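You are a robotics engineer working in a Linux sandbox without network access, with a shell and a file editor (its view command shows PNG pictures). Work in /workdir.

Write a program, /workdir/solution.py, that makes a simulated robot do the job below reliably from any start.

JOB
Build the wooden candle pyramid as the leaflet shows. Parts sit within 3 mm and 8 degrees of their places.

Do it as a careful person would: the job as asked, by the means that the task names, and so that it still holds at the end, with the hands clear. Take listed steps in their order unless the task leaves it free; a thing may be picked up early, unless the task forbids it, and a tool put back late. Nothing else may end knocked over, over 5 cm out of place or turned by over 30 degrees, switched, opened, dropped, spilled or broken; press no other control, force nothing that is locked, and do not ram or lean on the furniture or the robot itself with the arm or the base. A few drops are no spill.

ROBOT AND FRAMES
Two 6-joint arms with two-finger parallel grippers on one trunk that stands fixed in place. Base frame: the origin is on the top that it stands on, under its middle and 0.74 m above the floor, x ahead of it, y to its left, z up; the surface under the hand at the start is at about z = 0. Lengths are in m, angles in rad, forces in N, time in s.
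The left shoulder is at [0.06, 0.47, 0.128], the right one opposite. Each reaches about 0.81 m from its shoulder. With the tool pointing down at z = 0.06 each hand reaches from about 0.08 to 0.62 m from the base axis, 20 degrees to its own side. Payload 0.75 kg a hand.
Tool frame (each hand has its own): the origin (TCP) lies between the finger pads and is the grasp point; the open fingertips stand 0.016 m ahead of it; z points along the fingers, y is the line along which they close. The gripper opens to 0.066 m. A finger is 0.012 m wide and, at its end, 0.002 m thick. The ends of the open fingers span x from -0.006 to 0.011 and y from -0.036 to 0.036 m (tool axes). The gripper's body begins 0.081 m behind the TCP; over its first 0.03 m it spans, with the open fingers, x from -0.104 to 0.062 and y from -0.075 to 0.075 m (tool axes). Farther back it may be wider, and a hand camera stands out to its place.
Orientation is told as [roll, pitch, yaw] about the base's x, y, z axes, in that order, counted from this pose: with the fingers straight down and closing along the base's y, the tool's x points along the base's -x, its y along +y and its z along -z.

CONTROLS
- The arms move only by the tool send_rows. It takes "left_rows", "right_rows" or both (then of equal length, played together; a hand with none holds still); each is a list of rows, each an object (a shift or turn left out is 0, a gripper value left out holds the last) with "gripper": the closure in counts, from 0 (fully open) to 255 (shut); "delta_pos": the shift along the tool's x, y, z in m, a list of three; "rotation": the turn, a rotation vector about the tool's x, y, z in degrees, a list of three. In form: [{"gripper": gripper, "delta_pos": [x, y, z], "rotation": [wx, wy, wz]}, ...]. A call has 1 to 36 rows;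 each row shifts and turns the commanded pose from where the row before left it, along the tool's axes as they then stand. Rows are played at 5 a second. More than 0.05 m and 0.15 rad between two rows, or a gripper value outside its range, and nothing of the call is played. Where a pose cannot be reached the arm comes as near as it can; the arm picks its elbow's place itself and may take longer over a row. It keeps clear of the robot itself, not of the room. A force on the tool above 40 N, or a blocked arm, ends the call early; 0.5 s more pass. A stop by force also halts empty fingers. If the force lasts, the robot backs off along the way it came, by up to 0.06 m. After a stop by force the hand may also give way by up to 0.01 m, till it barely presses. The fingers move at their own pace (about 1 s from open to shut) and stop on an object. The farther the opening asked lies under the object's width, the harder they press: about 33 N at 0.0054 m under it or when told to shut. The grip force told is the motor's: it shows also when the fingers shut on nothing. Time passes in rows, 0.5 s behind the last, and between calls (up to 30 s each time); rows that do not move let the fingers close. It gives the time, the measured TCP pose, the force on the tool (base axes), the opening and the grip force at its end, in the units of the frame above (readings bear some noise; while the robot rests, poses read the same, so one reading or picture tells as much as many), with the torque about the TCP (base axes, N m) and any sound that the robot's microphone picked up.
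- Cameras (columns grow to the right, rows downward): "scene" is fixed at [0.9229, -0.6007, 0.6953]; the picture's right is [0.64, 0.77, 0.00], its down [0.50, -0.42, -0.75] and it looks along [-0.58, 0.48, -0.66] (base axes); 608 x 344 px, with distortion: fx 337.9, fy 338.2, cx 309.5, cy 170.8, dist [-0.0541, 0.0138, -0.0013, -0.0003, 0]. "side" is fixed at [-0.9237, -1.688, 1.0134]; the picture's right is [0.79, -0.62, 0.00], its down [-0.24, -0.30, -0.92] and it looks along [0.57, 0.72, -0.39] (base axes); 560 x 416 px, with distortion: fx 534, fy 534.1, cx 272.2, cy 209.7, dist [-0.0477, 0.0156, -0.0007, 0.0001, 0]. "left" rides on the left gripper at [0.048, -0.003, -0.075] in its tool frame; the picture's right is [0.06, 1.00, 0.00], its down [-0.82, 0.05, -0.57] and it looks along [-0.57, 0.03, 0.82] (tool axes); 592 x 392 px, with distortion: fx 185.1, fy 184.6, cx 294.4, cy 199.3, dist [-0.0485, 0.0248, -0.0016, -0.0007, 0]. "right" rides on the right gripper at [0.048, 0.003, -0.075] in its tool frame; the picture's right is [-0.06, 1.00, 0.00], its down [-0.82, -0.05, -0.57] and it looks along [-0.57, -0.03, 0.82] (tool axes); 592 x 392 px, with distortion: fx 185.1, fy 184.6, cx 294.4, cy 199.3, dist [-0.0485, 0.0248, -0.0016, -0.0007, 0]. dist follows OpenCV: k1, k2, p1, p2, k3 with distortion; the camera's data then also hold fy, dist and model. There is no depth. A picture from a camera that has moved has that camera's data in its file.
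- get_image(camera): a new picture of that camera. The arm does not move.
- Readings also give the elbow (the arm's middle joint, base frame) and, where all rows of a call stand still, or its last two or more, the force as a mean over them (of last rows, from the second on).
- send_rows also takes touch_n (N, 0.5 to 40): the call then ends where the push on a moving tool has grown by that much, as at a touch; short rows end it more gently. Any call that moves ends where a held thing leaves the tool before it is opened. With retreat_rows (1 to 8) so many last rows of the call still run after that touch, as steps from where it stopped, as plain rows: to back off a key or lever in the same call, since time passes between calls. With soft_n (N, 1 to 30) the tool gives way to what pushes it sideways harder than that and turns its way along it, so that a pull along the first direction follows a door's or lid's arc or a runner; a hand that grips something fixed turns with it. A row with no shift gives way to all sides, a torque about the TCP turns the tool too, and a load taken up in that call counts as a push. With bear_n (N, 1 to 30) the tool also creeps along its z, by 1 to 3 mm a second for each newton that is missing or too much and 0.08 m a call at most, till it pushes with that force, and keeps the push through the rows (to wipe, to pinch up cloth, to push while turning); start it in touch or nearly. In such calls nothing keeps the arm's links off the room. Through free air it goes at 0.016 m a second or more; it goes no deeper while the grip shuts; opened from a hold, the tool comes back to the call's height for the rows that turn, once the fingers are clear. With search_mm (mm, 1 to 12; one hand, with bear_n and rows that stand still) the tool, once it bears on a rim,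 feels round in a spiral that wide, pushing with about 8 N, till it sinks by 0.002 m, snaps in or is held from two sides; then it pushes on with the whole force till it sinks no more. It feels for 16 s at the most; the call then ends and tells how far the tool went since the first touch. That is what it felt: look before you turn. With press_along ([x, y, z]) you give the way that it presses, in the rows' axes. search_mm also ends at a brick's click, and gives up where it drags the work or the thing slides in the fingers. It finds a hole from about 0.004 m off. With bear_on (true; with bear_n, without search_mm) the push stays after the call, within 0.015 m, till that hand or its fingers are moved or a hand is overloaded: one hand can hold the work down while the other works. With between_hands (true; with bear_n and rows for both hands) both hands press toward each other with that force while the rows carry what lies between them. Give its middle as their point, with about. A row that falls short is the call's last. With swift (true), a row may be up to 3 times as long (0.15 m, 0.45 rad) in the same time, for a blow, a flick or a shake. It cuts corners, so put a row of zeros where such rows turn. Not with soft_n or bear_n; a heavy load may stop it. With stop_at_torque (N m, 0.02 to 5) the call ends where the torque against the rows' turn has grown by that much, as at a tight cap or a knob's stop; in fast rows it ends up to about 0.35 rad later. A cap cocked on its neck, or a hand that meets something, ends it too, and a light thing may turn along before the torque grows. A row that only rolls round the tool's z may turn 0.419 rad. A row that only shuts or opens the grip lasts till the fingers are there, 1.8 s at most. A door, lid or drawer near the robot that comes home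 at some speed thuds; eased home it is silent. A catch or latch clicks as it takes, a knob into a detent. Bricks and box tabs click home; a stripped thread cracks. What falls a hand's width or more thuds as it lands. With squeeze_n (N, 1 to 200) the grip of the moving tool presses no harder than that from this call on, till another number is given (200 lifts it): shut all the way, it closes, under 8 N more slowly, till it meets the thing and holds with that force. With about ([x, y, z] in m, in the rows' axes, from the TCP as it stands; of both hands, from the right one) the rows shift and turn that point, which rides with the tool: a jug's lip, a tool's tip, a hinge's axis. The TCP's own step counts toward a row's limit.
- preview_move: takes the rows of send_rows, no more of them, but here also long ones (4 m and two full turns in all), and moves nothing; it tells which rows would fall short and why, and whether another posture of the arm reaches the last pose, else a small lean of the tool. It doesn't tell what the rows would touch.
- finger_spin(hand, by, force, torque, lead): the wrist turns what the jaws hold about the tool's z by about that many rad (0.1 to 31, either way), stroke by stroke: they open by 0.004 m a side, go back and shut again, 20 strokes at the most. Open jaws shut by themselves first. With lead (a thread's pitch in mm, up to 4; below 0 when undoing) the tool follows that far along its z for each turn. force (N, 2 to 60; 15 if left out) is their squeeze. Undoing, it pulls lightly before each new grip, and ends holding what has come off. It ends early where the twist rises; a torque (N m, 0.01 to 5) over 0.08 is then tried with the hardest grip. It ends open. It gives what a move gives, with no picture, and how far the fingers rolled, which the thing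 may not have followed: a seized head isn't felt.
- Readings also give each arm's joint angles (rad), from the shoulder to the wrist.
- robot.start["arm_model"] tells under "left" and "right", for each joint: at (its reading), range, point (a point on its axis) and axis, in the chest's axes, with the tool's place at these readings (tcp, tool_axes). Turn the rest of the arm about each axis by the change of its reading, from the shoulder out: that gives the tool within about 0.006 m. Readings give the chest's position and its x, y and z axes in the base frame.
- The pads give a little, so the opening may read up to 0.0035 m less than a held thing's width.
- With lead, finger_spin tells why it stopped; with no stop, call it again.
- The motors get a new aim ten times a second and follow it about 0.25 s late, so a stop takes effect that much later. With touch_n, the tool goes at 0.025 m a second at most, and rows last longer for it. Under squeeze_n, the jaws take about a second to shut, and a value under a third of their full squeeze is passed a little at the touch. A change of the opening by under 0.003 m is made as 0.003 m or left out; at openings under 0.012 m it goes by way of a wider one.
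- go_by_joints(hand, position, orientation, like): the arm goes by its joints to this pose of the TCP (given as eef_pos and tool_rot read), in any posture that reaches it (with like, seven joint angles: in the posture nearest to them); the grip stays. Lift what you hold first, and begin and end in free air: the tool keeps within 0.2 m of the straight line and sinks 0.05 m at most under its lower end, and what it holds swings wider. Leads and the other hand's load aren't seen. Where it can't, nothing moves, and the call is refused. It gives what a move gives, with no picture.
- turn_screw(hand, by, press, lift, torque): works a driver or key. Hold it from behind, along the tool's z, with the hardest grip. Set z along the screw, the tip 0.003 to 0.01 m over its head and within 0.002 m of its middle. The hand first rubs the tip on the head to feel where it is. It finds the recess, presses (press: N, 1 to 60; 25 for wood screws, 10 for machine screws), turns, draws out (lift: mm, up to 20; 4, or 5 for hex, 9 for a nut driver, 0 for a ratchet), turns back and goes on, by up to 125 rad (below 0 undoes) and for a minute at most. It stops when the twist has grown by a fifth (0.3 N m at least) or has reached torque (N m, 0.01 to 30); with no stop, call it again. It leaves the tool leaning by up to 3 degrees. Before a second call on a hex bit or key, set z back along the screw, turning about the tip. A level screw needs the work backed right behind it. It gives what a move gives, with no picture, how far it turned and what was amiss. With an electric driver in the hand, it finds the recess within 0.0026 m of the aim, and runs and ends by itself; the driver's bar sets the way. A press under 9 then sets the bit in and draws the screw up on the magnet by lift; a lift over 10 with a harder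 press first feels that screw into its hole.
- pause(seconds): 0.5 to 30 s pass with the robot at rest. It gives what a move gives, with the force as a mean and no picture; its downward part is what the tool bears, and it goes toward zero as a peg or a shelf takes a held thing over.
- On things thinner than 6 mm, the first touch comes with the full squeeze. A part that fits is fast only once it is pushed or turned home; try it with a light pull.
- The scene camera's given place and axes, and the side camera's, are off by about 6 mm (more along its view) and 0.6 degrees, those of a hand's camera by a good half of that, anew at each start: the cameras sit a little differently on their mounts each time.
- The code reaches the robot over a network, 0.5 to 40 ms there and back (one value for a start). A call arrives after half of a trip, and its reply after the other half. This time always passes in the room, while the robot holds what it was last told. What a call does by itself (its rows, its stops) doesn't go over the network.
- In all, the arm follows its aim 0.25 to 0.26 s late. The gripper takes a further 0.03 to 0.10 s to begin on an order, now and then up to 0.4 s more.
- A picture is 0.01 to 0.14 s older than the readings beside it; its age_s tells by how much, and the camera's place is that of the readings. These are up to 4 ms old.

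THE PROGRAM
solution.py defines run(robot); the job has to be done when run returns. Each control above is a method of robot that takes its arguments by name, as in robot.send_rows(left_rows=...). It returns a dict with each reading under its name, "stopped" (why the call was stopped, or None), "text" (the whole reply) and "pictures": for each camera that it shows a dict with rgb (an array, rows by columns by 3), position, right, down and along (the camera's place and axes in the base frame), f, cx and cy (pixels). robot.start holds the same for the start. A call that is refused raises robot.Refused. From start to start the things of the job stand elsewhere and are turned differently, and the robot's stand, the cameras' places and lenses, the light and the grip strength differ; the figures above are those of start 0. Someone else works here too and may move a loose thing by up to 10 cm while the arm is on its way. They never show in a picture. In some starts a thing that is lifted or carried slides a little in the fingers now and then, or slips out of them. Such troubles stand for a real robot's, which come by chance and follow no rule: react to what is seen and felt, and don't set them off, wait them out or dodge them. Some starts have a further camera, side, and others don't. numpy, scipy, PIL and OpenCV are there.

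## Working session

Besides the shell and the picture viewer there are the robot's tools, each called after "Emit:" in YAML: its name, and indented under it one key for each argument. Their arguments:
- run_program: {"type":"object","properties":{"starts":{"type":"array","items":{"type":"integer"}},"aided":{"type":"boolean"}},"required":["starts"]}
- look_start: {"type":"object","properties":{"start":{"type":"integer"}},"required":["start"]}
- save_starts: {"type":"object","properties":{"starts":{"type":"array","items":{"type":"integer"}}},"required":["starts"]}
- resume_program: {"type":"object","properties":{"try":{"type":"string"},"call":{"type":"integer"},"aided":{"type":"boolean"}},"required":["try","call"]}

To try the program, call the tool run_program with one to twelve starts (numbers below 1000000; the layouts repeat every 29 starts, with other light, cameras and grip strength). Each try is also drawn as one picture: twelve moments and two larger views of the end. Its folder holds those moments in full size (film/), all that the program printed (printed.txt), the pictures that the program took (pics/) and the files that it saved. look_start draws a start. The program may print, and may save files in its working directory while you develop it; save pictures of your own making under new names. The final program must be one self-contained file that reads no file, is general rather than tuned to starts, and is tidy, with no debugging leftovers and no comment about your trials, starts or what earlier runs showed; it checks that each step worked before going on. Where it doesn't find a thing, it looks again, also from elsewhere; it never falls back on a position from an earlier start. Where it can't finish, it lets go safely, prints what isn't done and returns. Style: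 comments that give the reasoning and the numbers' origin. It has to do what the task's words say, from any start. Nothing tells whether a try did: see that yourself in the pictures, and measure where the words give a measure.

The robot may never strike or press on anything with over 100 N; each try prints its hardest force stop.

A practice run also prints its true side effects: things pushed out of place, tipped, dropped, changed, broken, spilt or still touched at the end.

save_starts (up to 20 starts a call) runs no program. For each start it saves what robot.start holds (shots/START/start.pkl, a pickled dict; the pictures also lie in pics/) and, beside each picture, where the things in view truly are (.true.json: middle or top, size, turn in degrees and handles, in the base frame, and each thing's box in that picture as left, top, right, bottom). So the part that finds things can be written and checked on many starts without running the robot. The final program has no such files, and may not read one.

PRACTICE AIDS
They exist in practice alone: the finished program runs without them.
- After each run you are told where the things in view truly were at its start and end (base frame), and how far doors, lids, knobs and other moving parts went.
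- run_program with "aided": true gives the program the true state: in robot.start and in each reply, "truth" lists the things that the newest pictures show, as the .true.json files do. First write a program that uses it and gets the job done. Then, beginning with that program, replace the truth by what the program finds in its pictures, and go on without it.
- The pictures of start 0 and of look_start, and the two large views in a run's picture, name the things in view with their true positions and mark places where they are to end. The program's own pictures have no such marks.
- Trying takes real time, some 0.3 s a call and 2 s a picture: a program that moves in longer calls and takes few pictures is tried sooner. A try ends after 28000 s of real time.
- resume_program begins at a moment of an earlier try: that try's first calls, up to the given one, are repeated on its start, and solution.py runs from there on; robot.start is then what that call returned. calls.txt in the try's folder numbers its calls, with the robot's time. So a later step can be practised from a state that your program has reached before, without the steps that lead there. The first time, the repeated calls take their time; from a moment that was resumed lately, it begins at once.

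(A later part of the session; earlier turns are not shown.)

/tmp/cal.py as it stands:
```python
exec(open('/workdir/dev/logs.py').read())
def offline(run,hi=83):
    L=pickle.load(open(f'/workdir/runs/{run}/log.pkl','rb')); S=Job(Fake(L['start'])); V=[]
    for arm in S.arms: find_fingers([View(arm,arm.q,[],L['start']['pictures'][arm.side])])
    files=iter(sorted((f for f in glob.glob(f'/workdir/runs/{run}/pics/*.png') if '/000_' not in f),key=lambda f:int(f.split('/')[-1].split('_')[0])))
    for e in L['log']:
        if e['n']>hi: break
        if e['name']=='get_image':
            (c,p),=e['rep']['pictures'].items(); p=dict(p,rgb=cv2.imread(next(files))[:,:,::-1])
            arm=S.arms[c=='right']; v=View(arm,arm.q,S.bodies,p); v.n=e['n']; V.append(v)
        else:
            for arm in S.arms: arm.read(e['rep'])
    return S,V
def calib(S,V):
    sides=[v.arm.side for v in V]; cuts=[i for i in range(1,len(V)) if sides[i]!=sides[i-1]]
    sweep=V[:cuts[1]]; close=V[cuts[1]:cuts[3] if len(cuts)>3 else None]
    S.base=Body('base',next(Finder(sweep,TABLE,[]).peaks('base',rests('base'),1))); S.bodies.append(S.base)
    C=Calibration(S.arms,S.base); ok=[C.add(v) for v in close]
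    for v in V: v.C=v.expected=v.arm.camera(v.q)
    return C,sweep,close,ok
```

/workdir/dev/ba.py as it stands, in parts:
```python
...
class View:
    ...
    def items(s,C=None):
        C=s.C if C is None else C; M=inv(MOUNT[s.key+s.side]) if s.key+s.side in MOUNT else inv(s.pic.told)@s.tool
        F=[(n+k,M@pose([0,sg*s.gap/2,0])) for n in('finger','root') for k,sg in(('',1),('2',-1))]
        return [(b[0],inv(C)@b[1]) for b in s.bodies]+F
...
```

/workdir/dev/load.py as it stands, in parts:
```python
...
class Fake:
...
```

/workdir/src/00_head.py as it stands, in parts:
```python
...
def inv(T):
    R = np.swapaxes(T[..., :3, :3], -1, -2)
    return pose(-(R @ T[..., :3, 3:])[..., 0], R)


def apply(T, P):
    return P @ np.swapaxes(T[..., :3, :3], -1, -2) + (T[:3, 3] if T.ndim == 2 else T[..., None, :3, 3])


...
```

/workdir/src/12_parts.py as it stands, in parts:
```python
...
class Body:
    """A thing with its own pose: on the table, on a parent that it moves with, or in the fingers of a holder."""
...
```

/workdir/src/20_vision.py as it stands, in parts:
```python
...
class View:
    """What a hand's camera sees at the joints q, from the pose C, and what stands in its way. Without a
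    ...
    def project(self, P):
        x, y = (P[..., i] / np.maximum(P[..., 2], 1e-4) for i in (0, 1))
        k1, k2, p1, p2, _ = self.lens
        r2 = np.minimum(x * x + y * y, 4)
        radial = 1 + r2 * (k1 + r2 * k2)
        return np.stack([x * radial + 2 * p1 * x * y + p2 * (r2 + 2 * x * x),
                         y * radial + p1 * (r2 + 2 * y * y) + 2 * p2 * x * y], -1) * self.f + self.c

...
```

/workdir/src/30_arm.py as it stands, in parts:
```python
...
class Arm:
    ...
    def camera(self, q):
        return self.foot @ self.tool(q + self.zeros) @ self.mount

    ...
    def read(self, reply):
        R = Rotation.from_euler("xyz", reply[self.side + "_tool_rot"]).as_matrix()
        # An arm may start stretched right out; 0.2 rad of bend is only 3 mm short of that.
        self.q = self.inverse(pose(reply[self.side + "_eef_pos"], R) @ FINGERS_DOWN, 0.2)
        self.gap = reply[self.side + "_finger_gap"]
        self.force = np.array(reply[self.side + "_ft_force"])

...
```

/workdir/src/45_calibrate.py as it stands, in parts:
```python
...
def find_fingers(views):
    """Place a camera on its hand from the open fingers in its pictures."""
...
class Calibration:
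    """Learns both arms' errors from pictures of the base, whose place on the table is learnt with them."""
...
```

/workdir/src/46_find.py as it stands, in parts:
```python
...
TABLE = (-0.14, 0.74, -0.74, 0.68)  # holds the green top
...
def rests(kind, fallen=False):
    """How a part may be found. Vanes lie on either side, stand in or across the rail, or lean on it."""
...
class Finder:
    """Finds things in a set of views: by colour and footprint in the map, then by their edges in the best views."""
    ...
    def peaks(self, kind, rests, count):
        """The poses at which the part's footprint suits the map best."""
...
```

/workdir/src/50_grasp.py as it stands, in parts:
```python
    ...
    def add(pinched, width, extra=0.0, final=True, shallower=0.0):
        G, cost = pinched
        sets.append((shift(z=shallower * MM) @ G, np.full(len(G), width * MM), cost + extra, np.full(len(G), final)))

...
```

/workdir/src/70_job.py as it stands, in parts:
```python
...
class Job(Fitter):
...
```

```bash
cd /workdir && cat src/00_head.py src/10_shape.py src/12_parts.py src/20_vision.py
```

```text
"""Builds the wooden candle pyramid with two soft arms and their hand cameras."""
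import functools
import itertools
import os

for _pool in ("OPENBLAS_NUM_THREADS", "OMP_NUM_THREADS"):
    os.environ.setdefault(_pool, "1")  # the matrices here are small; threads only cost time

import cv2
import numpy as np
from scipy.spatial import ConvexHull, cKDTree
from scipy.spatial.transform import Rotation

cv2.setNumThreads(1)
MM = 1e-3
DEG = np.pi / 180
UP = np.array([0.0, 0.0, 1.0])


class Trouble(Exception):
    """A step did not work out; the message says which."""


class Lost(Trouble):
    """A thing has been moved or has slipped from the fingers."""

    def __init__(self, body):
        super().__init__(f"the {body.kind} is not where it was")
        self.body = body


SETBACKS = (Trouble, ValueError, IndexError)  # poor views can also make a fit fail numerically; a new go draws others


# ---------------------------------------------------------------------------- poses (4 x 4)

def pose(p=(0, 0, 0), R=np.eye(3)):
    p, R = np.asarray(p, float), np.asarray(R, float)
    T = np.zeros(np.broadcast_shapes(p.shape[:-1], R.shape[:-2]) + (4, 4))
    T[..., :3, :3], T[..., :3, 3], T[..., 3, 3] = R, p, 1
    return T


def shift(x=0.0, y=0.0, z=0.0):
    return pose(np.stack(np.broadcast_arrays(x, y, z), -1))


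def turn(axis, angle):
    """Turn about the x, y or z axis (0, 1, 2); the angle may be an array."""
    T = pose(np.zeros(np.shape(angle) + (3,)))
    i, j = (axis + 1) % 3, (axis + 2) % 3
    T[..., i, i] = T[..., j, j] = np.cos(angle)
    T[..., j, i] = np.sin(angle)
    T[..., i, j] = -T[..., j, i]
    return T


def inv(T):
    R = np.swapaxes(T[..., :3, :3], -1, -2)
    return pose(-(R @ T[..., :3, 3:])[..., 0], R)


def apply(T, P):
    return P @ np.swapaxes(T[..., :3, :3], -1, -2) + (T[:3, 3] if T.ndim == 2 else T[..., None, :3, 3])


def unit(v):
    return v / np.maximum(np.linalg.norm(v, axis=-1, keepdims=True), 1e-12)


def motion(d):
    """The pose for six numbers: a shift and a rotation vector."""
    d = np.asarray(d, float)
    return pose(d[..., :3], Rotation.from_rotvec(d[..., 3:]).as_matrix())


def change(A, B):
    """The six numbers that lead from pose A to pose B, in A's axes."""
    D = inv(A) @ B
    return np.concatenate([D[..., :3, 3], Rotation.from_matrix(D[..., :3, :3]).as_rotvec()], -1)


def heading(T):
    return np.arctan2(T[1, 0], T[0, 0])


def lean(T):
    """Angle between a pose's z axis and the vertical."""
    return np.arccos(np.clip(T[..., 2, 2], -1, 1))


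# ---------------------------------------------------------------------------- solids

class Shape:
    """A solid given in mm: lathes (centre, profile of (radius, height) from bottom to top), convex hulls
    (their corners) and marks (outlines of holes in level faces). It knows its edges, what it hides from an
    eye, and how far points are from it."""

    STEP = 2.5   # mm between edge points
    CELL = 0.5   # mm, grid of the lathes' distance tables
    PAD = 30.0   # mm by which these tables reach beyond the lathe

    def __init__(self, lathes=(), hulls=(), marks=()):
        self.rows, self.cones, self.flanks = [], [], []
        self.tables, self.planes, self.pieces = [], [], []  # pieces: points all over each convex piece
        for centre, profile in lathes:
            self.add_lathe(centre, np.array(profile, float))
        first = len(self.rows)
        for corners in hulls:
            self.add_hull(np.array(corners, float))
        for k, line in enumerate(self.rows[first:], first):  # an edge is none where another piece covers one of its faces
            at, step = line[:, :3], 0.4 * (line[:, 6:9] - line[:, 9:12])
            self.rows[k] = line[(self.distance((at + step) * MM) > 0) & (self.distance((at - step) * MM) > 0)]
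        for outline in marks:
            for a, b in zip(np.array(outline, float), np.roll(outline, 1, 0)):
                self.add_line(a, b, UP, UP, mark=True)
        rows = np.vstack(self.rows)
        self.points, self.tangents, self.normal1, self.normal2 = rows[:, :3] * MM, rows[:, 3:6], rows[:, 6:9], rows[:, 9:12]
        self.crease = ((self.normal1 * self.normal2).sum(1) < 0.72) | (rows[:, 12] > 0)  # over 44 degrees shows
        self.cones = np.reshape(self.cones, (-1, 6)) * MM
        self.flanks = np.reshape(self.flanks, (-1, 7)) * [MM, MM, MM, MM, 1, 1, 1]
        self.middle = (self.points.min(0) + self.points.max(0)) / 2
        self.radius = np.linalg.norm(self.points - self.middle, axis=1).max() + 2 * MM
        self.surface = np.vstack([self.points, *self.pieces])
        self.corners = np.array(np.meshgrid(*zip(self.surface.min(0), self.surface.max(0)))).reshape(3, -1).T
        self.skin = thinned(self.surface, 5 * MM)

    def add_line(self, a, b, normal1, normal2, mark=False):
        n = max(1, round(np.linalg.norm(b - a) / self.STEP))
        along = (np.arange(n)[:, None] + 0.5) / n
        self.rows.append(np.c_[a + along * (b - a), np.tile(np.r_[unit(b - a), normal1, normal2, mark], (n, 1))])

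    def add_lathe(self, centre, profile):
        sides = np.diff(profile, axis=0)
        normals = np.vstack([[0, 1], unit(sides[:, ::-1] * [1, -1]), [0, 1]])
        for i, (r, z) in enumerate(profile):
            if r > 0.3:
                n = int(np.clip(2 * np.pi * r / self.STEP, 16, 110))
                angle = (np.arange(n) + 0.5 * (i % 2)) * 2 * np.pi / n
                c, s, one = np.cos(angle), np.sin(angle), np.ones(n)
                faces = [np.c_[m[0] * c, m[0] * s, m[1] * one] for m in normals[i:i + 2]]
                self.rows.append(np.c_[centre[0] + r * c, centre[1] + r * s, z * one, -s, c, 0 * c, faces[0], faces[1], 0 * c])
        for start, side, normal in zip(profile, sides, normals[1:]):
            self.cones.append([*centre, *start, *(start + side)])
            n = max(1, round(np.linalg.norm(side) / self.STEP)) if normal[0] > 0.05 else 0
            rings = np.linspace(start, start + side, 2 + int(np.linalg.norm(side) / 3))
            self.pieces.append(np.vstack([level(centre + circle(r, 3 + int(2 * r)), z) for r, z in rings]) * MM)
            self.flanks += [[*centre, *(start + (k + 0.5) / n * side), *normal, way] for k in range(n) for way in (-1, 1)]
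        low = profile[:, 1].min() - self.PAD
        cells = np.round((np.vstack([[0, profile[0, 1]], profile, [0, profile[-1, 1]]]) - [0, low]) / self.CELL).astype(np.int32)
        free = np.ones(cells.max(0)[::-1] + int(self.PAD / self.CELL), np.uint8)
        cv2.fillPoly(free, [cells], 0)
        self.tables.append((np.r_[centre, low] * MM, cv2.distanceTransform(free, cv2.DIST_L2, 5) * self.CELL * MM))

    def add_hull(self, corners):
        hull = ConvexHull(corners)
        n = 1 + min(30, int(np.ptp(corners, axis=0).max() / 3))
        shares = np.array([(i, j, n - i - j) for i in range(n + 1) for j in range(n + 1 - i)]) / n
        self.pieces.append(thinned(np.vstack([corners, *(shares @ corners[hull.simplices])]) * MM, 2 * MM))
        planes = np.array([p for i, p in enumerate(hull.equations) if not np.isclose(hull.equations[:i], p, atol=2e-3).all(1).any()])
        self.planes.append(planes * [1, 1, 1, MM])
        on = np.abs(corners @ planes[:, :3].T + planes[:, 3]) < 0.02
        for i in range(len(corners)):
            for j in range(i):
                shared = planes[on[i] & on[j], :3]
                if len(shared) > 1:
                    self.add_line(corners[i], corners[j], shared[0], shared[1])

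    def edges(self, eye):
        """Edge points that face the eye: places, directions, outward normals, and which are outlines."""
        sight = eye - self.points
        front1, front2 = (sight * self.normal1).sum(1) > 0, (sight * self.normal2).sum(1) > 0
        outline = front1 != front2
        shown = outline | (self.crease & front1)
        x, y, r, z, nr, nz, way = self.flanks.T  # a lathe's flank shows where the sight line grazes it
        graze = (nr * r - nz * (eye[2] - z)) / (nr * np.hypot(eye[0] - x, eye[1] - y) + 1e-12)
        angle = np.arctan2(eye[1] - y, eye[0] - x) + way * np.arccos(np.clip(graze, -1, 1))
        c, s, keep = np.cos(angle), np.sin(angle), np.abs(graze) < 1
        return (np.vstack([self.points[shown], np.c_[x + r * c, y + r * s, z][keep]]),
                np.vstack([self.tangents[shown], np.c_[-nz * c, -nz * s, nr][keep]]),
                np.vstack([unit(self.normal1 + self.normal2)[shown], np.c_[nr * c, nr * s, nz][keep]]),
                np.r_[outline[shown], np.ones(keep.sum(), bool)])

    def hides(self, eye, points):
        """Which points lie behind the solid (by over 0.8 mm, so that its own edges still show)."""
        hidden = np.zeros(len(points), bool)
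        far = np.linalg.norm(points - eye, axis=1)
        rays, middle = (points - eye) / far[:, None], self.middle - eye
        along = rays @ middle
        near = (middle @ middle - along ** 2 < self.radius ** 2) & (along - self.radius < far)
        if not near.any():
            return hidden
        rays, far = rays[near], far[near, None] - 0.8 * MM
        hit = np.zeros(len(rays), bool)
        dx, dy, dz = rays.T[:, :, None]
        with np.errstate(all="ignore"):
            level = self.cones[:, 3] == self.cones[:, 5]
            x, y, r0, z0, r1, z1 = self.cones[level].T
            t = (z0 - eye[2]) / dz
            r = np.hypot(eye[0] - x + t * dx, eye[1] - y + t * dy)
            hit |= ((t > 0) & (t < far) & ((r - r0) * (r - r1) < 0)).any(1)
            x, y, r0, z0, r1, z1 = self.cones[~level].T
            ox, oy, slope = eye[0] - x, eye[1] - y, (r1 - r0) / (z1 - z0)
            r = r0 + slope * (eye[2] - z0)
            a, b = dx * dx + dy * dy - (slope * dz) ** 2, ox * dx + oy * dy - r * slope * dz
            root = np.sqrt(b * b - a * (ox * ox + oy * oy - r * r))
            for t in ((-b - root) / a, (-b + root) / a):
                z = eye[2] + t * dz
                hit |= ((t > 0) & (t < far) & ((z - z0) * (z - z1) < 0)).any(1)
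            for planes in self.planes:
                rate = rays @ planes[:, :3].T
                t = -(planes[:, :3] @ eye + planes[:, 3] + 0.02 * MM) / rate
                enter, leave = np.where(rate < 0, t, 0).max(1), np.where(rate >= 0, t, 9).min(1)
                hit |= (enter < leave) & (enter < far[:, 0])
        hidden[near] = hit
        return hidden

    def distance(self, points):
        """Distance from the solid: zero or less inside, and never more than the true one."""
        best = np.full(len(points), np.inf)
        for origin, table in self.tables:
            p = (points - origin) / (self.CELL * MM)
            cell = np.stack([p[:, 2], np.hypot(p[:, 0], p[:, 1])])
            inside = np.clip(np.round(cell), 0, np.array(table.shape)[:, None] - 1).astype(int)
            beyond = np.hypot(*(cell - inside)) * self.CELL * MM
            best = np.minimum(best, np.hypot(table[inside[0], inside[1]], beyond))
        for planes in self.planes:
            best = np.minimum(best, (points @ planes[:, :3].T + planes[:, 3]).max(1))
        return best


def thinned(points, spacing):
    """The first point in each cell of a grid."""
    return points[np.unique(np.floor(points / spacing), axis=0, return_index=True)[1]]


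def circle(radius, count, first=0.0):
    angles = first + np.arange(count) * 2 * np.pi / count
    return np.c_[radius * np.cos(angles), radius * np.sin(angles)]


def prism(outline, z0, z1):
    return np.array([(x, y, z) for z in (z0, z1) for x, y in outline], float)


def rectangle(x0, x1, y0, y1):
    return [(x0, y0), (x1, y0), (x1, y1), (x0, y1)]


def level(outline, z):
    return np.array([(x, y, z) for x, y in outline], float)


def tube(outer, inner, bottom, top):
    return [(outer, bottom), (outer, top), (inner, top), (inner, bottom + 0.1), (0, bottom + 0.1)]


def solid(*profile):
    """A lathe about the origin, closed at both ends."""
    return (0, 0), [(0, profile[0][1]), *profile, (0, profile[-1][1])]


# Sizes in mm, measured by fitting these solids to close pictures. Each part stands on z = 0.
SOCKETS, CUPS, RINGS = circle(68, 3), circle(83, 3, np.pi / 3), circle(30, 3)
BLADE = [(23.9, -7), (73.8, -19.9), (84.7, -12), (84.7, 12), (73.8, 19.9), (23.9, 7)]
PITCH = shift(z=8.1) @ turn(0, 28.5 * DEG)  # the blade's plane in its vane
RAY = np.array([(x, y, z) for y in (-3.3, 3.3) for x, z in ((0, 0), (4.4, 6.07), (0, 16.8), (-4.4, 6.07))])
SHAPES = {
    "base": Shape([solid((101, 0), (103, 5), (103, 12.3), (100, 18.1)), ((0, 0), [(2.5, 18.1), (2.5, 25.6), (0, 25.6)])]
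                  + [(c, tube(12.9, 8.05, 18.1, 31)) for c in SOCKETS]
                  + [(c, [(16, 18.1), (16, 19)] + tube(10.15, 7.05, 19, 30)) for c in CUPS]),
    "turntable": Shape([solid((46, 10), (46, 16.2)), solid((4.05, 16.2), (4.05, 150)), solid((12, 0), (12, 10))]
                       + [(c, tube(12.4, 9.1, 16.2, 22)) for c in RINGS]),
    "tree": Shape([solid((8.2, 0), (8.2, 9), (11.7, 9.6), (11.9, 18.1), (9.6, 22.9), (10.05, 30.2), (8.2, 32.8), (0.6, 52))]),
    "snowman": Shape([solid((8.5, 0), (8.5, 8.2), (7.2, 10), (11.6, 16.1), (11.6, 24.4), (7.1, 30.6), (8.5, 34.2),
                            (8.8, 43.6), (8.9, 44.1), (5.3, 44.1), (5.3, 52))]),
    "bell": Shape([solid((8, 0), (8, 8), (11.7, 9.9), (12.1, 12.5), (9.5, 19.3), (9.4, 33.6), (7.1, 39.3), (2.9, 41.7),
                         (4, 45.6), (2, 48))]),
    "pillar": Shape([solid((7.85, 0), (7.85, 21), (6.2, 24), (7.9, 29), (6.5, 34), (7.9, 46), (7.9, 86), (6.3, 92), (7.9, 98),
                           (7.9, 108), (3.9, 108), (3.9, 122))]),
    "candle": Shape([solid((6.7, 0), (6.7, 63.2), (3.5, 68), (1.5, 70))]),
    "yoke": Shape([solid((21, 0), (21, 14))],
                  [apply(turn(2, k * 120 * DEG), prism(rectangle(10, 81.1, -10.9, 10.9), 2.2, 11.8)) for k in range(3)],
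                  [level(circle(4.9, 16), 14)] + [level(c + circle(4.75, 16), 11.8) for c in SOCKETS]),
    "hub": Shape([solid((15.8, 0), (15.8, 16), (31, 16), (31, 38)), ((0, 0), tube(8, 4.1, 38, 48))], (),
                 [apply(turn(2, k * 60 * DEG), level(rectangle(15.9, 26.15, -2.6, 2.6), 38)) for k in range(6)]),
    # A vane's origin lies on its peg's axis, in the underside of its bar; x leads out along the blade.
    "vane": Shape(hulls=[np.vstack([prism(rectangle(-5, 5, -2.4, 2.4), -16, 0), level(rectangle(-3.7, 3.7, -1.3, 1.3), -18)]),
                         prism(rectangle(-5, 33.7, -3.85, 3.85), 0, 14), apply(PITCH, prism(BLADE, -1.3, 1.3))]),
    "star": Shape([solid((3.7, 0), (3.7, 23))], [apply(shift(z=30.4) @ turn(1, k * 72 * DEG), RAY) for k in range(5)]),
    "holder": Shape([solid((22, 0), (22, 4.3)), ((0, 0), tube(9.7, 4.3, 4.3, 13.2))]),
    "rail": Shape((), [prism(rectangle(-12, 36, -141, 141), 8, 26), prism(rectangle(-14, 36, -141, 141), 0, 8)],
                  [level(rectangle(-5.5, 5.5, y - 3.3, y + 3.3), 26) for y in range(-125, 126, 50)]),
    "leaflet": Shape(hulls=[[(x, y, z) for y in (-210, 210) for x, z in ((0, 0), (3, 0), (144, 265.5), (147, 265.5))],
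< truncated lines 295-376 >
...block([[R, cross_matrix(p) @ R], [np.zeros((3, 3)), R]]) * sizes


def upright_spread(T, mm, degrees, about=(0, 0, 0)):
    """The same with the base frame's axes, for a body at T, turning about a point of the body."""
    return spread(pose(about, T[:3, :3].T), mm, degrees)


class View:
    """What a hand's camera sees at the joints q, from the pose C, and what stands in its way. Without a
    picture it serves to judge a viewpoint."""

    def __init__(self, arm, q, bodies, picture=None):
        self.arm, self.q, self.bodies, self.mate = arm, q, bodies, None
        data = arm.robot.start["pictures"][arm.side] if picture is None else picture
        self.f, self.c = np.array([data["f"], data["fy"]]), np.array([data["cx"], data["cy"]])
        self.lens, self.size = np.array(data["dist"], float), np.array(np.shape(data["rgb"])[1::-1])
        if picture is not None:
            self.rgb = np.array(picture["rgb"], np.uint8)
            some = self.rgb[:220:4, ::4].reshape(-1, 3).astype(float)  # the fingers fill the rest
            green = some[(some[:, 1] > 1.06 * some[:, 0]) & (some[:, 1] > some[:, 2]) & (some[:, 1] > 45)]
            if len(green) > 600:
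                arm.gain = TABLE_COLOUR / np.median(green, 0)
            self.gain = arm.gain.astype(np.float32)
        self.C = self.expected = arm.camera(q)
        # A calibrated arm's error at the work, 0.12 m before the camera.
        self.spread = spread(shift(z=0.12), 0.6, 0.2)
        other = arm.other
        self.other_hand = other.hand()
        self.near_screens = [(shape, inv(arm.eye) @ shift(y=s * arm.gap / 2)) for s, shape in FINGERS]
        self.far_screens = [(shape, shift(y=s * other.gap / 2)) for s, shape in FINGERS] + [(PALM, np.eye(4))]

    @property
    @functools.lru_cache(6)
    def image(self):
        return self.rgb * self.gain

    @property
    def hand(self):
        return self.C @ inv(self.arm.eye)

    def seen(self, body):
        """The body's pose in the camera's frame."""
        if body.holder is self.arm:
            return inv(self.arm.eye) @ body.own
        if body.holder:
            return inv(self.C) @ (self.mate.hand if self.mate else self.other_hand) @ body.own
        return inv(self.C) @ body.place

    def project(self, P):
        x, y = (P[..., i] / np.maximum(P[..., 2], 1e-4) for i in (0, 1))
        k1, k2, p1, p2, _ = self.lens
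        r2 = np.minimum(x * x + y * y, 4)
        radial = 1 + r2 * (k1 + r2 * k2)
        return np.stack([x * radial + 2 * p1 * x * y + p2 * (r2 + 2 * x * x),
                         y * radial + p1 * (r2 + 2 * y * y) + 2 * p2 * x * y], -1) * self.f + self.c

    def covers(self, P, uv):
        """Within the picture, less its far corners, where the lens model no longer holds."""
        return (P[:, 2] > 0.02) & (np.hypot(P[:, 0], P[:, 1]) < 1.35 * P[:, 2]) & ((uv > 4) & (uv < self.size - 5)).all(1)

    def unhidden(self, P, bodies):
        other = inv(self.C) @ (self.mate.hand if self.mate else self.other_hand)
        screens = [(b.shape, self.seen(b)) for b in bodies] + [(shape, other @ T) for shape, T in self.far_screens]
        free = np.ones(len(P), bool)
        for shape, T in self.near_screens + screens:
            T = inv(T)
            free[free] = ~shape.hides(T[:3, 3], apply(T, P[free]))
        return free

    def edges(self, bodies, screens=None):
        """For each body the edge points that should show: body point, pixel, normal in the picture (outward
        on outlines), whether it is an outline, and a weight."""
        parts = []
        for k, body in enumerate(bodies):
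            T = self.seen(body)
            points, tangents, outward, outline = body.shape.edges(inv(T)[:3, 3])
            parts.append(np.c_[points, apply(T, points), tangents @ T[:3, :3].T, outward @ T[:3, :3].T, outline, np.full(len(points), k)])
        rows = np.vstack(parts)
        rows = rows[self.covers(rows[:, 3:6], self.project(rows[:, 3:6]))]
        screens = self.bodies if screens is None else screens
        rows = rows[self.unhidden(rows[:, 3:6], list(bodies) + [b for b in screens if b not in bodies])]
        P = rows[:, 3:6]
        uv = self.project(P)
        along = self.project(P + Shape.STEP * MM * rows[:, 6:9]) - uv
        normal = unit(along[:, ::-1] * [-1, 1])
        normal *= np.where(((self.project(P + 1e-4 * rows[:, 9:12]) - uv) * normal).sum(1) < 0, -1, 1)[:, None]
        weight = np.minimum(np.linalg.norm(along, axis=1) / 3, 1)  # points closer than 3 px tell the same
        i, j = cKDTree(uv).query_pairs(3.6, output_type="ndarray").T
        across = np.abs(((uv[j] - uv[i]) * normal[i]).sum(1))
        blurred = (across > 0.7) & (across < 2.6) & (np.abs((normal[i] * normal[j]).sum(1)) > 0.8)
        weight[np.union1d(i[blurred], j[blurred])] *= 0.2  # edges this close run together in the picture
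        return [(rows[m, :3], uv[m], normal[m], rows[m, 12] > 0, weight[m]) for m in rows[:, 13] == np.arange(len(bodies))[:, None]]

    def sample(self, image, uv, how=cv2.INTER_LINEAR):
        uv = uv.astype(np.float32)
        return cv2.remap(image, uv[..., 0], uv[..., 1], how, borderMode=cv2.BORDER_REPLICATE)

    def steps(self, uv, normal, reach):
        """The four strongest colour steps across each edge point: their offsets (px) and strengths."""
        offsets = np.arange(-reach - 1.5, reach + 1.51, 0.5)
        line = uv[:, None] + offsets[:, None] * normal[:, None]
        profile = sum(self.sample(self.image, line + k * normal[:, None, ::-1] * [-1, 1], cv2.INTER_CUBIC) for k in (-1, 0, 1)) / 3
        slope = np.sqrt(((profile[:, 2:] - profile[:, :-2]) ** 2).mean(2))
        a, b, c = slope[:, :-2], slope[:, 1:-1], slope[:, 2:]
        strength = np.where((b > a) & (b >= c), b, 0)
        at = offsets[2:-2] + 0.25 * (a - c) / np.minimum(a - 2 * b + c, -1e-6)
        order = np.argsort(-strength, axis=1)[:, :4]
        return np.take_along_axis(at, order, 1), np.take_along_axis(strength, order, 1)

    @functools.lru_cache(5)
    def directions(self):
        """Per pixel: the edges' doubled direction, which averages out in clutter."""
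        smooth = cv2.GaussianBlur(self.image, (0, 0), 0.9)
        gx, gy = cv2.Sobel(smooth, -1, 1, 0) / 8, cv2.Sobel(smooth, -1, 0, 1) / 8
        xx, xy, yy = (gx * gx).sum(2), (gx * gy).sum(2), (gy * gy).sum(2)
        return np.dstack([xx - yy, 2 * xy]) / (xx + yy + 120)[..., None]

    @functools.lru_cache(15)
    def field(self, colour, blur):
        """The edges' directions and the likeness to a colour, blurred."""
        edges = cv2.GaussianBlur(self.directions(), (0, 0), blur) * np.float32(np.hypot(1, blur / 1.5))
        return np.dstack([edges, cv2.GaussianBlur(self.likeness(colour), (0, 0), blur)])

    @functools.lru_cache(5)
    def likeness(self, colour):
        return likeness(colour, cv2.GaussianBlur(self.image, (0, 0), 0.7))

    def open_to(self, bodies, hands=True):
        """Per pixel: 1 where neither a hand nor one of these bodies stands in the picture."""
        mask = np.ones(self.size[::-1], np.uint8)
        other = inv(self.C) @ self.other_hand
        screens = self.near_screens + [(shape, other @ T) for shape, T in self.far_screens]
        screens += [(shape, inv(self.C) @ T) for shape, T in FIXTURES]
        for shape, T in screens * hands + [(b.shape, self.seen(b)) for b in bodies]:
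            for piece in shape.pieces:
                P = apply(T, piece)
                P = P[(P[:, 2] > 0.005) & (np.hypot(P[:, 0], P[:, 1]) < 2.5 * P[:, 2])]
                if len(P) > 2:
                    cv2.fillConvexPoly(mask, cv2.convexHull(np.round(self.project(P)).astype(np.int32)), 0)
        return cv2.erode(mask, np.ones((3, 3)))


def above(x, limit, width):
    return np.clip(0.5 + 0.5 * (x - limit) / width, 0, 1)


def likeness(colour, image):
    """How well each pixel suits a colour, 0 to 1. The limits lie between the clusters of the parts' pixels,
    in log ratios of the channels, which shadows hardly change."""
    r, g, b = np.log(np.moveaxis(image, -1, 0) + 12)
    warm, yellow, light = r - g, g - b, (r + g + b) / 3
    wood = above(warm, -0.17, 0.05) * above(-warm, -0.42, 0.08) * above(-yellow, -0.75, 0.1) * above(light, 4.15, 0.2)
    return {"black": lambda: above(-g, -4.2, 0.25),
            "table": lambda: above(-warm, 0.17, 0.05) * above(yellow, 0.08, 0.04),
            "green": lambda: above(yellow - warm, 0.72, 0.12) * above(-warm, 0.3, 0.1),
            "red": lambda: above(warm - 0.5 * yellow, 0.24, 0.1),
            "yellow": lambda: above(yellow - warm, 0.54, 0.1) * above(warm, -0.14, 0.06) * above(yellow, 0.5, 0.1),
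            "white": lambda: wood * above(-yellow, -0.25, 0.05) * above(-warm, -0.04, 0.05) * above(light, 4.6, 0.2),
            "grey": lambda: above(warm, -0.14, 0.05) * above(-warm, -0.06, 0.05) * above(-yellow, -0.28, 0.06),
            "pale": lambda: wood * above(yellow - 2 * warm, 0.2, 0.09) * above(yellow, 0.15, 0.05),
            "birch": lambda: wood * above(-warm, -0.13, 0.13),
            "brown": lambda: wood * above(2 * warm - yellow, -0.14, 0.09),
            "wood": lambda: wood * above(yellow + warm, 0.14, 0.06)}[colour]()


def search(views, body, motions, starts=None, count=700):
    """Random search for a body about its pose, or about each of several, with normal numbers put through
    `motions`. It narrows in from a blurred picture to a sharp one and returns the best score."""
    results = []
    for start in [body.own] if starts is None else starts:
        body.own = start
        sights, size = [], 1.0
        for view in views:
            (points, uv, normal, outline, weight), = view.edges([body])
            if len(points) > 5:
                some = RANDOM.choice(len(points), min(len(points), 110), replace=False, p=weight / weight.sum())
                T = view.seen(body)
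                sights.append((view, T, points[some], normal[some], outline[some], weight.sum() ** 0.5))
                moved = view.project(apply(T @ motion(RANDOM.normal(size=(20, 6)) @ motions.T), points[some]))
                size = max(size, np.median(np.abs(moved - uv[some])) * 1.5)
        best, scale, top = np.zeros((1, 6)), 1.0, -1.0
        while sights and scale * size > 0.45:
            blur = 5.0 if scale * size > 12 else 2.5 if scale * size > 4 else 1.0
            n = count if scale == 1 else count // 3
            tries = np.vstack([best, best[RANDOM.integers(len(best), size=n)] + scale * RANDOM.normal(size=(n, 6))])
            moves, score = motion(tries @ motions.T), -0.004 * (tries ** 2).sum(1)
            for view, T, points, normal, outline, share in sights:
                uv, field = view.project(apply(T @ moves, points)), view.field(COLOURS[body.kind], blur)
                value = view.sample(field, uv)
                value = (value[..., 0] * (normal[:, 0] ** 2 - normal[:, 1] ** 2) + value[..., 1] * 2 * normal[:, 0] * normal[:, 1]).mean(1)
                if outline.any():
                    across = normal[outline] * (1 + blur)
                    inner, outer = (view.sample(field, uv[:, outline] + s * across)[..., 2].mean(1) for s in (-1, 1))
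                    value += 0.6 * inner - 0.3 * outer
                score += value * share / sum(s[-1] for s in sights)
            order = np.argsort(-score)
            best, top, scale = tries[order[:6]], score[order[0]], scale * 0.4
        results.append((top, start @ motion(motions @ best[0])))
    results.sort(key=lambda r: -r[0])
    body.own = results[0][1]
    return results


WIDE_FIT = (10, 4.0), (5, 2.0), (3, 1.2), (3, 0.9)


def fit(views, free, stages=WIDE_FIT[1:]):
    """Fit bodies and cameras to the edges in the pictures.

    free maps each body to its spread about its present pose, or to (pose, spread). Each stage gives how far
    edges are sought and their scale in px. Returns for each body the share of its edges that were found and
    their number; view.firmness tells how well each camera is pinned down."""
    bodies = list(free)
    priors = [p if isinstance(p, tuple) else (b.own, p) for b, p in free.items()] + [(v.expected, v.spread) for v in views]
    slot = {item: np.arange(6 * k, 6 * k + 6) for k, item in enumerate(bodies + list(views))}
    weights = [np.linalg.inv(S @ S.T) for _, S in priors]
    for reach, scale in stages:
        matches = [(view, body, points, uv, normal, weight, *view.steps(uv, normal, reach))
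                   for view in views for body, (points, uv, normal, _, weight) in zip(bodies, view.edges(bodies)) if len(points) > 2]
        for _ in range(3):
            A, b = np.zeros((6 * len(slot), 6 * len(slot))), np.zeros(6 * len(slot))
            found = {body: np.zeros(2) for body in bodies}
            for view in views:
                view.firmness = np.zeros((6, 6))
            for view, body, points, uv, normal, weight, offsets, strength in matches:
                T = view.seen(body)
                P = apply(T, points)
                miss = offsets - ((view.project(P) - uv) * normal).sum(1)[:, None]
                trust = strength ** 2 / (strength ** 2 + 100) / (1 + (miss / scale) ** 2) ** 2
                pick = np.arange(len(P)), (trust * strength ** 0.3).argmax(1)
                miss, trust = miss[pick], trust[pick] * weight
                found[body] += trust.sum(), weight.sum()
                g = normal * view.f / P[:, 2:]
                g = np.c_[g, -(g * P[:, :2]).sum(1) / P[:, 2]]  # px of miss per m in the camera's frame

                def lever(frame):
                    g_there = g @ frame[:3, :3]
                    return np.c_[g_there, np.cross(apply(inv(frame), P), g_there)]

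                columns = {link: lever(view.seen(link)) for link in body.chain if link in slot}
                if body.holder is not view.arm:
                    columns[view] = -lever(np.eye(4))
                    view.firmness += columns[view].T @ (columns[view] * trust[:, None]) / scale ** 2
                    if body.holder and view.mate in slot:
                        columns[view.mate] = lever(inv(view.C) @ view.mate.C)
                J, at = np.hstack(list(columns.values())), np.concatenate([slot[item] for item in columns])
                A[np.ix_(at, at)] += J.T @ (J * trust[:, None]) / scale ** 2
                b[at] += J.T @ (trust * miss) / scale ** 2
            now = [body.own for body in bodies] + [view.C for view in views]
            for at, T, (T0, _), W in zip(slot.values(), now, priors, weights):
                A[np.ix_(at, at)] += W
                b[at] -= W @ change(T0, T)
            moves = motion(np.linalg.solve(A, b).reshape(-1, 6))
            for body, move in zip(bodies, moves):
                body.own = body.own @ move
            for view, move in zip(views, moves[len(bodies):]):
                view.C = view.C @ move
    return {body: (hit / max(total, 1), total) for body, (hit, total) in found.items()}
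```

```bash
cd /workdir && cat > /tmp/v127.py <<'E'
exec(open('/tmp/cal.py').read())
S,V=offline('034_start127',260)
C,sweep,close,ok=calib(S,V)
print(ok)
P=np.array([[0.484,-0.283,0.01]])
ims=[]
for v in V:
    if v.n in (106,108,110,102,161,163,165,167,168) or (v.n>200 and v.n<215):
        uv=v.project(apply(inv(v.C),P))[0]
        print(v.n,v.arm.side,uv.round())
        x,y=np.clip(uv,[90,70],[500,320]).astype(int)
        ims.append(cv2.resize(v.rgb[y-70:y+70,x-90:x+90,::-1],None,fx=2.2,fy=2.2,interpolation=cv2.INTER_CUBIC))
ims=ims[:8]
while len(ims)%4: ims.append(ims[0]*0)
cv2.imwrite('/workdir/v/a.png',np.vstack([np.hstack(ims[i:i+4]) for i in range(0,len(ims),4)]))
E
python /tmp/v127.py
```

```text
[False, False, False, False, False, False, False, False, False, False, False, False, False, False, False, False, False, False, False, False]
110 left [330. 226.]
161 left [330. 225.]
163 left [214. 218.]
165 left [ 45. 175.]
167 left [-679.  -95.]
201 right [292. 111.]
203 right [289. 120.]
205 right [288. 116.]
208 left [306. 346.]
210 left [360. 224.]
212 left [245. 222.]
214 left [102. 191.]
```

```bash
cd /workdir && cat > /tmp/cal.py <<'E'
exec(open('/workdir/dev/logs.py').read())
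def offline(run,hi=83):
    L=pickle.load(open(f'/workdir/runs/{run}/log.pkl','rb')); S=Job(Fake(L['start'])); V=[]
    for arm in S.arms: find_fingers([View(arm,arm.q,[],L['start']['pictures'][arm.side])])
    files=iter(sorted((f for f in glob.glob(f'/workdir/runs/{run}/pics/*.png') if '/000_' not in f),key=lambda f:int(f.split('/')[-1].split('_')[0])))
    for e in L['log']:
        if e['n']>hi: break
        if e['name']=='get_image':
            (c,p),=e['rep']['pictures'].items(); p=dict(p,rgb=cv2.imread(next(files))[:,:,::-1])
            arm=S.arms[c=='right']; v=View(arm,arm.q,S.bodies,p); v.n=e['n']; V.append(v)
        else:
            for arm in S.arms: arm.read(e['rep'])
    return S,V
def calib(S,V,k=2):
    W=V[k:]
    sides=[v.arm.side for v in W]; cuts=[i for i in range(1,len(W)) if sides[i]!=sides[i-1]]
    sweep=W[:cuts[1]]; close=W[cuts[1]:cuts[1]+16]
    S.base=Body('base',next(Finder(sweep,TABLE,[]).peaks('base',rests('base'),1))); S.bodies.append(S.base)
    C=Calibration(S.arms,S.base); ok=[C.add(v) for v in close]
    for v in V: v.C=v.expected=v.arm.camera(v.q)
    return C,sweep,close,ok
E
cat > /tmp/v127.py <<'E'
exec(open('/tmp/cal.py').read())
S,V=offline('034_start127',260)
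print([(v.n,v.arm.side[0]) for v in V][:60])
C,sweep,close,ok=calib(S,V)
print(ok)
P=np.array([[0.484,-0.283,0.01]])
ims=[]
for v in V:
    if v.n in (101,103,105,107,152,154,156,158):
        uv=v.project(apply(inv(v.C),P))[0]
        print(v.n,v.arm.side,uv.round())
        x,y=np.clip(uv,[90,70],[500,320]).astype(int)
        ims.append(cv2.resize(v.rgb[y-70:y+70,x-90:x+90,::-1],None,fx=2.2,fy=2.2,interpolation=cv2.INTER_CUBIC))
ims=ims[:8]
while len(ims)%4: ims.append(ims[0]*0)
cv2.imwrite('/workdir/v/a.png',np.vstack([np.hstack(ims[i:i+4]) for i in range(0,len(ims),4)]))
E
python /tmp/v127.py
```

```text
[(4, 'l'), (6, 'r'), (8, 'l'), (10, 'l'), (12, 'l'), (14, 'l'), (16, 'l'), (18, 'l'), (20, 'l'), (22, 'l'), (24, 'l'), (26, 'l'), (29, 'r'), (31, 'r'), (33, 'r'), (35, 'r'), (37, 'r'), (39, 'r'), (41, 'r'), (43, 'r'), (45, 'r'), (47, 'r'), (50, 'l'), (52, 'l'), (54, 'l'), (56, 'l'), (58, 'l'), (60, 'l'), (62, 'l'), (64, 'l'), (67, 'r'), (69, 'r'), (71, 'r'), (73, 'r'), (75, 'r'), (77, 'r'), (79, 'r'), (81, 'r'), (84, 'r'), (86, 'r'), (88, 'r'), (91, 'r'), (93, 'r'), (95, 'r'), (97, 'r'), (99, 'r'), (101, 'r'), (103, 'r'), (105, 'r'), (107, 'r'), (110, 'l'), (112, 'l'), (114, 'l'), (116, 'l'), (118, 'l'), (120, 'l'), (122, 'l'), (124, 'l'), (126, 'l'), (128, 'l')]
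[True, True, True, True, True, True, True, True, True, True, False, False, True, True, True, True]
101 right [294. 132.]
103 right [292. 109.]
105 right [294. 131.]
107 right [295. 138.]
152 right [294. 134.]
154 right [294. 153.]
156 right [293. 111.]
158 right [294. 121.]
```

View /workdir/v/a.png

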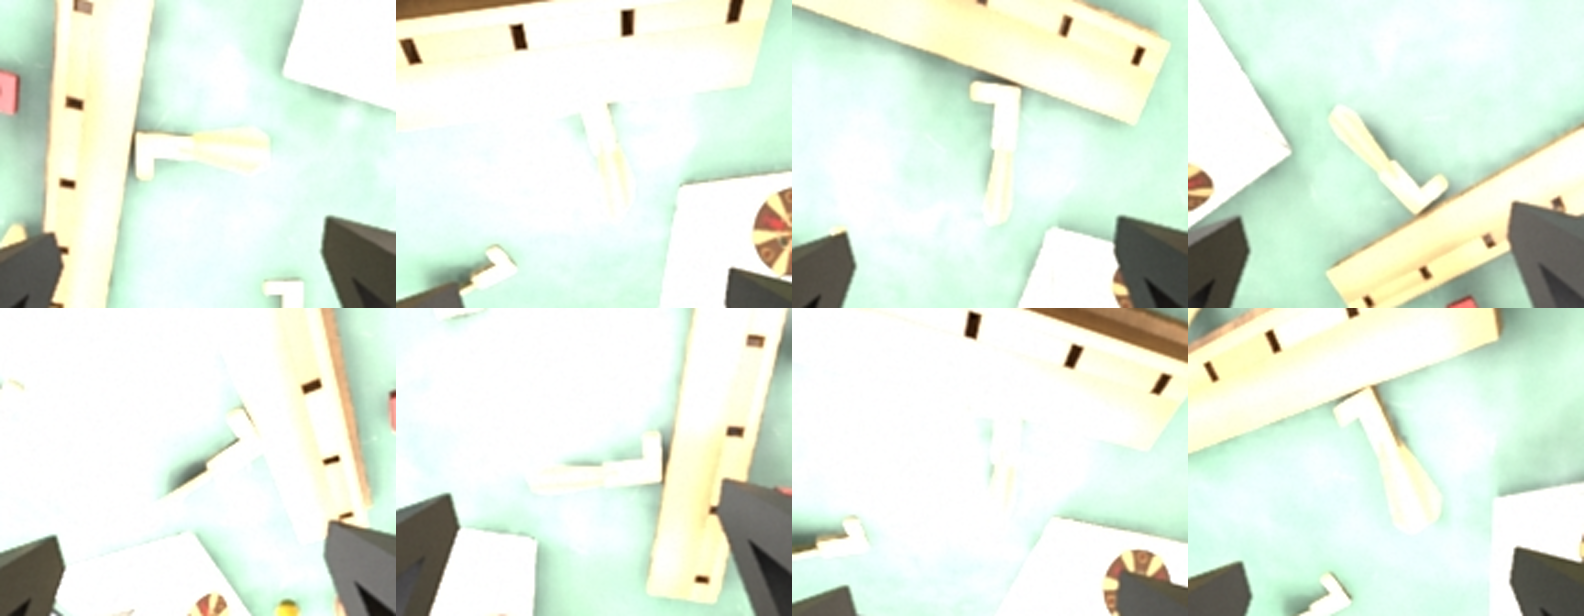

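```bash
cd /workdir && cat > /tmp/v127b.py <<'E'
exec(open('/tmp/cal.py').read())
S,V=offline('034_start127',260)
ims=[]
for v in V:
    if v.n in (10,16,22,52,58,31,37,43,69,75,101,152):
        im=cv2.resize(v.rgb[:,:,::-1],None,fx=0.62,fy=0.62,interpolation=cv2.INTER_AREA); cv2.putText(im,str(v.n)+v.arm.side[0],(5,20),0,0.6,(0,0,255),2); ims.append(im)
        print(v.n,v.gain.round(2),(v.rgb[:220].min(2)>250).mean().round(2),(v.rgb[:220].max(2)>252).mean().round(2))
cv2.imwrite('/workdir/v/a.png',np.vstack([np.hstack(ims[i:i+4]) for i in range(0,len(ims),4)]))
E
python /tmp/v127b.py; sed -n 295,376p <(cat src/00_head.py src/10_shape.py src/12_parts.py src/20_vision.py)
```

```text
10 [0.8  1.   1.04] 0.0 0.07
16 [0.8  1.01 1.05] 0.0 0.06
22 [0.77 0.96 1.01] 0.0 0.02
31 [0.52 0.59 0.54] 0.21 0.69
37 [0.52 0.59 0.55] 0.1 0.43
43 [0.48 0.59 0.5 ] 0.3 0.77
52 [0.8  0.99 1.04] 0.0 0.06
58 [0.77 0.96 1.  ] 0.0 0.13
69 [0.56 0.61 0.58] 0.09 0.44
75 [0.51 0.59 0.54] 0.11 0.6
101 [0.54 0.6  0.57] 0.23 0.55
152 [0.49 0.59 0.51] 0.36 0.76
                            prism(rectangle(3, 200, -210, 210), 0, 3)]),
    "rack": Shape([((x, y), tube(12.75, 8.7, 8, 17.8)) for x in (-30, 30) for y in (-60, 0, 60)],
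                  [prism(rectangle(-51.7, 51.7, -84.7, 84.7), 0, 8)]),
}
COLOURS = dict(base="brown", hub="brown", turntable="pale", vane="birch", pillar="pale", rack="wood", rail="wood", holder="wood",
               yoke="red", candle="red", bell="yellow", star="yellow", tree="green", snowman="grey", leaflet="white", tips="black")
FIGURES = ["bell", "tree", "snowman"]  # counter-clockwise from above, as the leaflet has them
# Directions in a part that can point up when it has fallen (faces of its convex hull under its centre of mass).
FALLEN = dict(vane=[(0, 0.22, -0.97), (0, 0.71, -0.71), (-0.19, -0.68, 0.71)], tree=[(0.97, 0, -0.25)], snowman=[(1, 0, -0.1)],
              bell=[(1, 0, -0.12)], pillar=[(1, 0, 0)], candle=[(1, 0, 0)], star=[(0, 1, 0)], yoke=[],
              hub=[(0.725, 0, 0.69), (1, 0, 0), (0.4, 0, -0.917), (0, 0, -1)], turntable=[(0.28, 0, 0.96), (0.95, 0, -0.3)])

# The hand, in the fingers' frame. A finger's y counts from the plane of its pad: TIP is the outline that
# its own camera sees, FINGER holds all of it.
TIP = np.array([(8.2, 0, 17.5), (-1.25, 0, 17.5), (18.4, 6, -31.6), (-26.2, 6.8, -56), (18.4, 21, -31.6), (-26.2, 29, -56)])
FINGER = np.array([(8.6, -0.4, 18), (-1.7, -0.4, 18), (8.6, 2.6, 18), (-1.7, 2.6, 18), (19, 5.5, -31), (-27, 6, -56),
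                   (19, 22, -31), (-27, 30, -56), (23, 5, -83), (-21, 5, -83), (23, 43, -83), (-21, 43, -83), (22, 42, -46), (-21, 42, -46)])
SHAPES["tips"] = Shape(hulls=[(TIP + [0, 33, 0]) * [1, s, 1] for s in (-1, 1)])
FINGERS = [(s, Shape(hulls=[FINGER * [1, s, 1]])) for s in (-1, 1)]
PALM = Shape([solid((42, -235), (42, -111))],
             [prism(rectangle(-35, 35, -75, 75), -111, -81), prism(rectangle(-104, 0, -24, 24), -135, -81),
              prism(rectangle(0, 62, -20, 20), -110, -78)])
LINK = Shape([solid((40, -30), (40, 330))])  # an upper arm or a forearm, along z
FOOT = Shape([solid((105, 0), (105, 15), (80, 20), (80, 160))], [prism(rectangle(-215, 0, -60, 60), 0, 60)])
MAST = Shape([solid((50, 0), (50, 60), (30, 80), (30, 600))])
FIXTURES = [(FOOT, shift(0.06, 0.47)), (FOOT, shift(0.06, -0.47)), (MAST, shift(-0.04) @ turn(1, -0.15))]
# The robot refuses to take a hand this near to its feet and its mast; preview_move shows the outlines.
KEEP_OUT = {FOOT: Shape([solid((105, 0), (105, 15), (85, 20), (85, 290))], [prism(rectangle(-215, 94, -94, 94), 0, 125)]),
            MAST: Shape([solid((86, 0), (86, 80), (68, 110), (68, 600))])}
BARRIERS = [(KEEP_OUT[shape], T) for shape, T in FIXTURES]


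class Body:
    """A thing with its own pose: on the table, on a parent that it moves with, or in the fingers of a holder."""

    def __init__(self, kind, own, parent=None):
        self.kind, self.shape = kind, SHAPES[kind]
        self.own, self.parent, self.holder = own, parent, None
        self.seated = False
        self.excused = False  # it was missed at a glance and yet found in place: glances don't show it well

    @property
    def place(self):
        return self.holder.hand() @ self.own if self.holder else self.parent.place @ self.own if self.parent else self.own

    @property
    def chain(self):
        """The body and all that carry it."""
        return [self] + (self.parent.chain if self.parent else [])

    @property
    def spins(self):
        """Whether it can turn freely on its parent."""
        return self.kind in ("turntable", "hub", "star") and self.parent is not None

    def attach(self, parent=None, holder=None):
        """Change what carries the body; it stays where it is."""
        place = self.place
        if self.holder:
            self.holder.held = None
        if holder:
            holder.held = self
        self.own, self.parent, self.holder = np.eye(4), parent, holder
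        self.own = inv(self.place) @ place


# ---------------------------------------------------------------------------- seeing

TABLE_COLOUR = np.array([110.0, 150.0, 122.0])  # pictures are balanced so that the green top has this colour
RANDOM = np.random.default_rng(0)


def cross_matrix(p):
    return np.cross(np.eye(3), p)


def spread(frame, mm, degrees):
    """Turns standard normal numbers into small motions of a body: with these deviations along and about the
    axes of `frame`, which is given in the body's axes."""
    R, p = frame[:3, :3], frame[:3, 3]
    sizes = np.r_[np.broadcast_to(mm, 3) * MM, np.broadcast_to(degrees, 3) * DEG]
    return np.block([[R, cross_matrix(p) @ R], [np.zeros((3, 3)), R]]) * sizes
```

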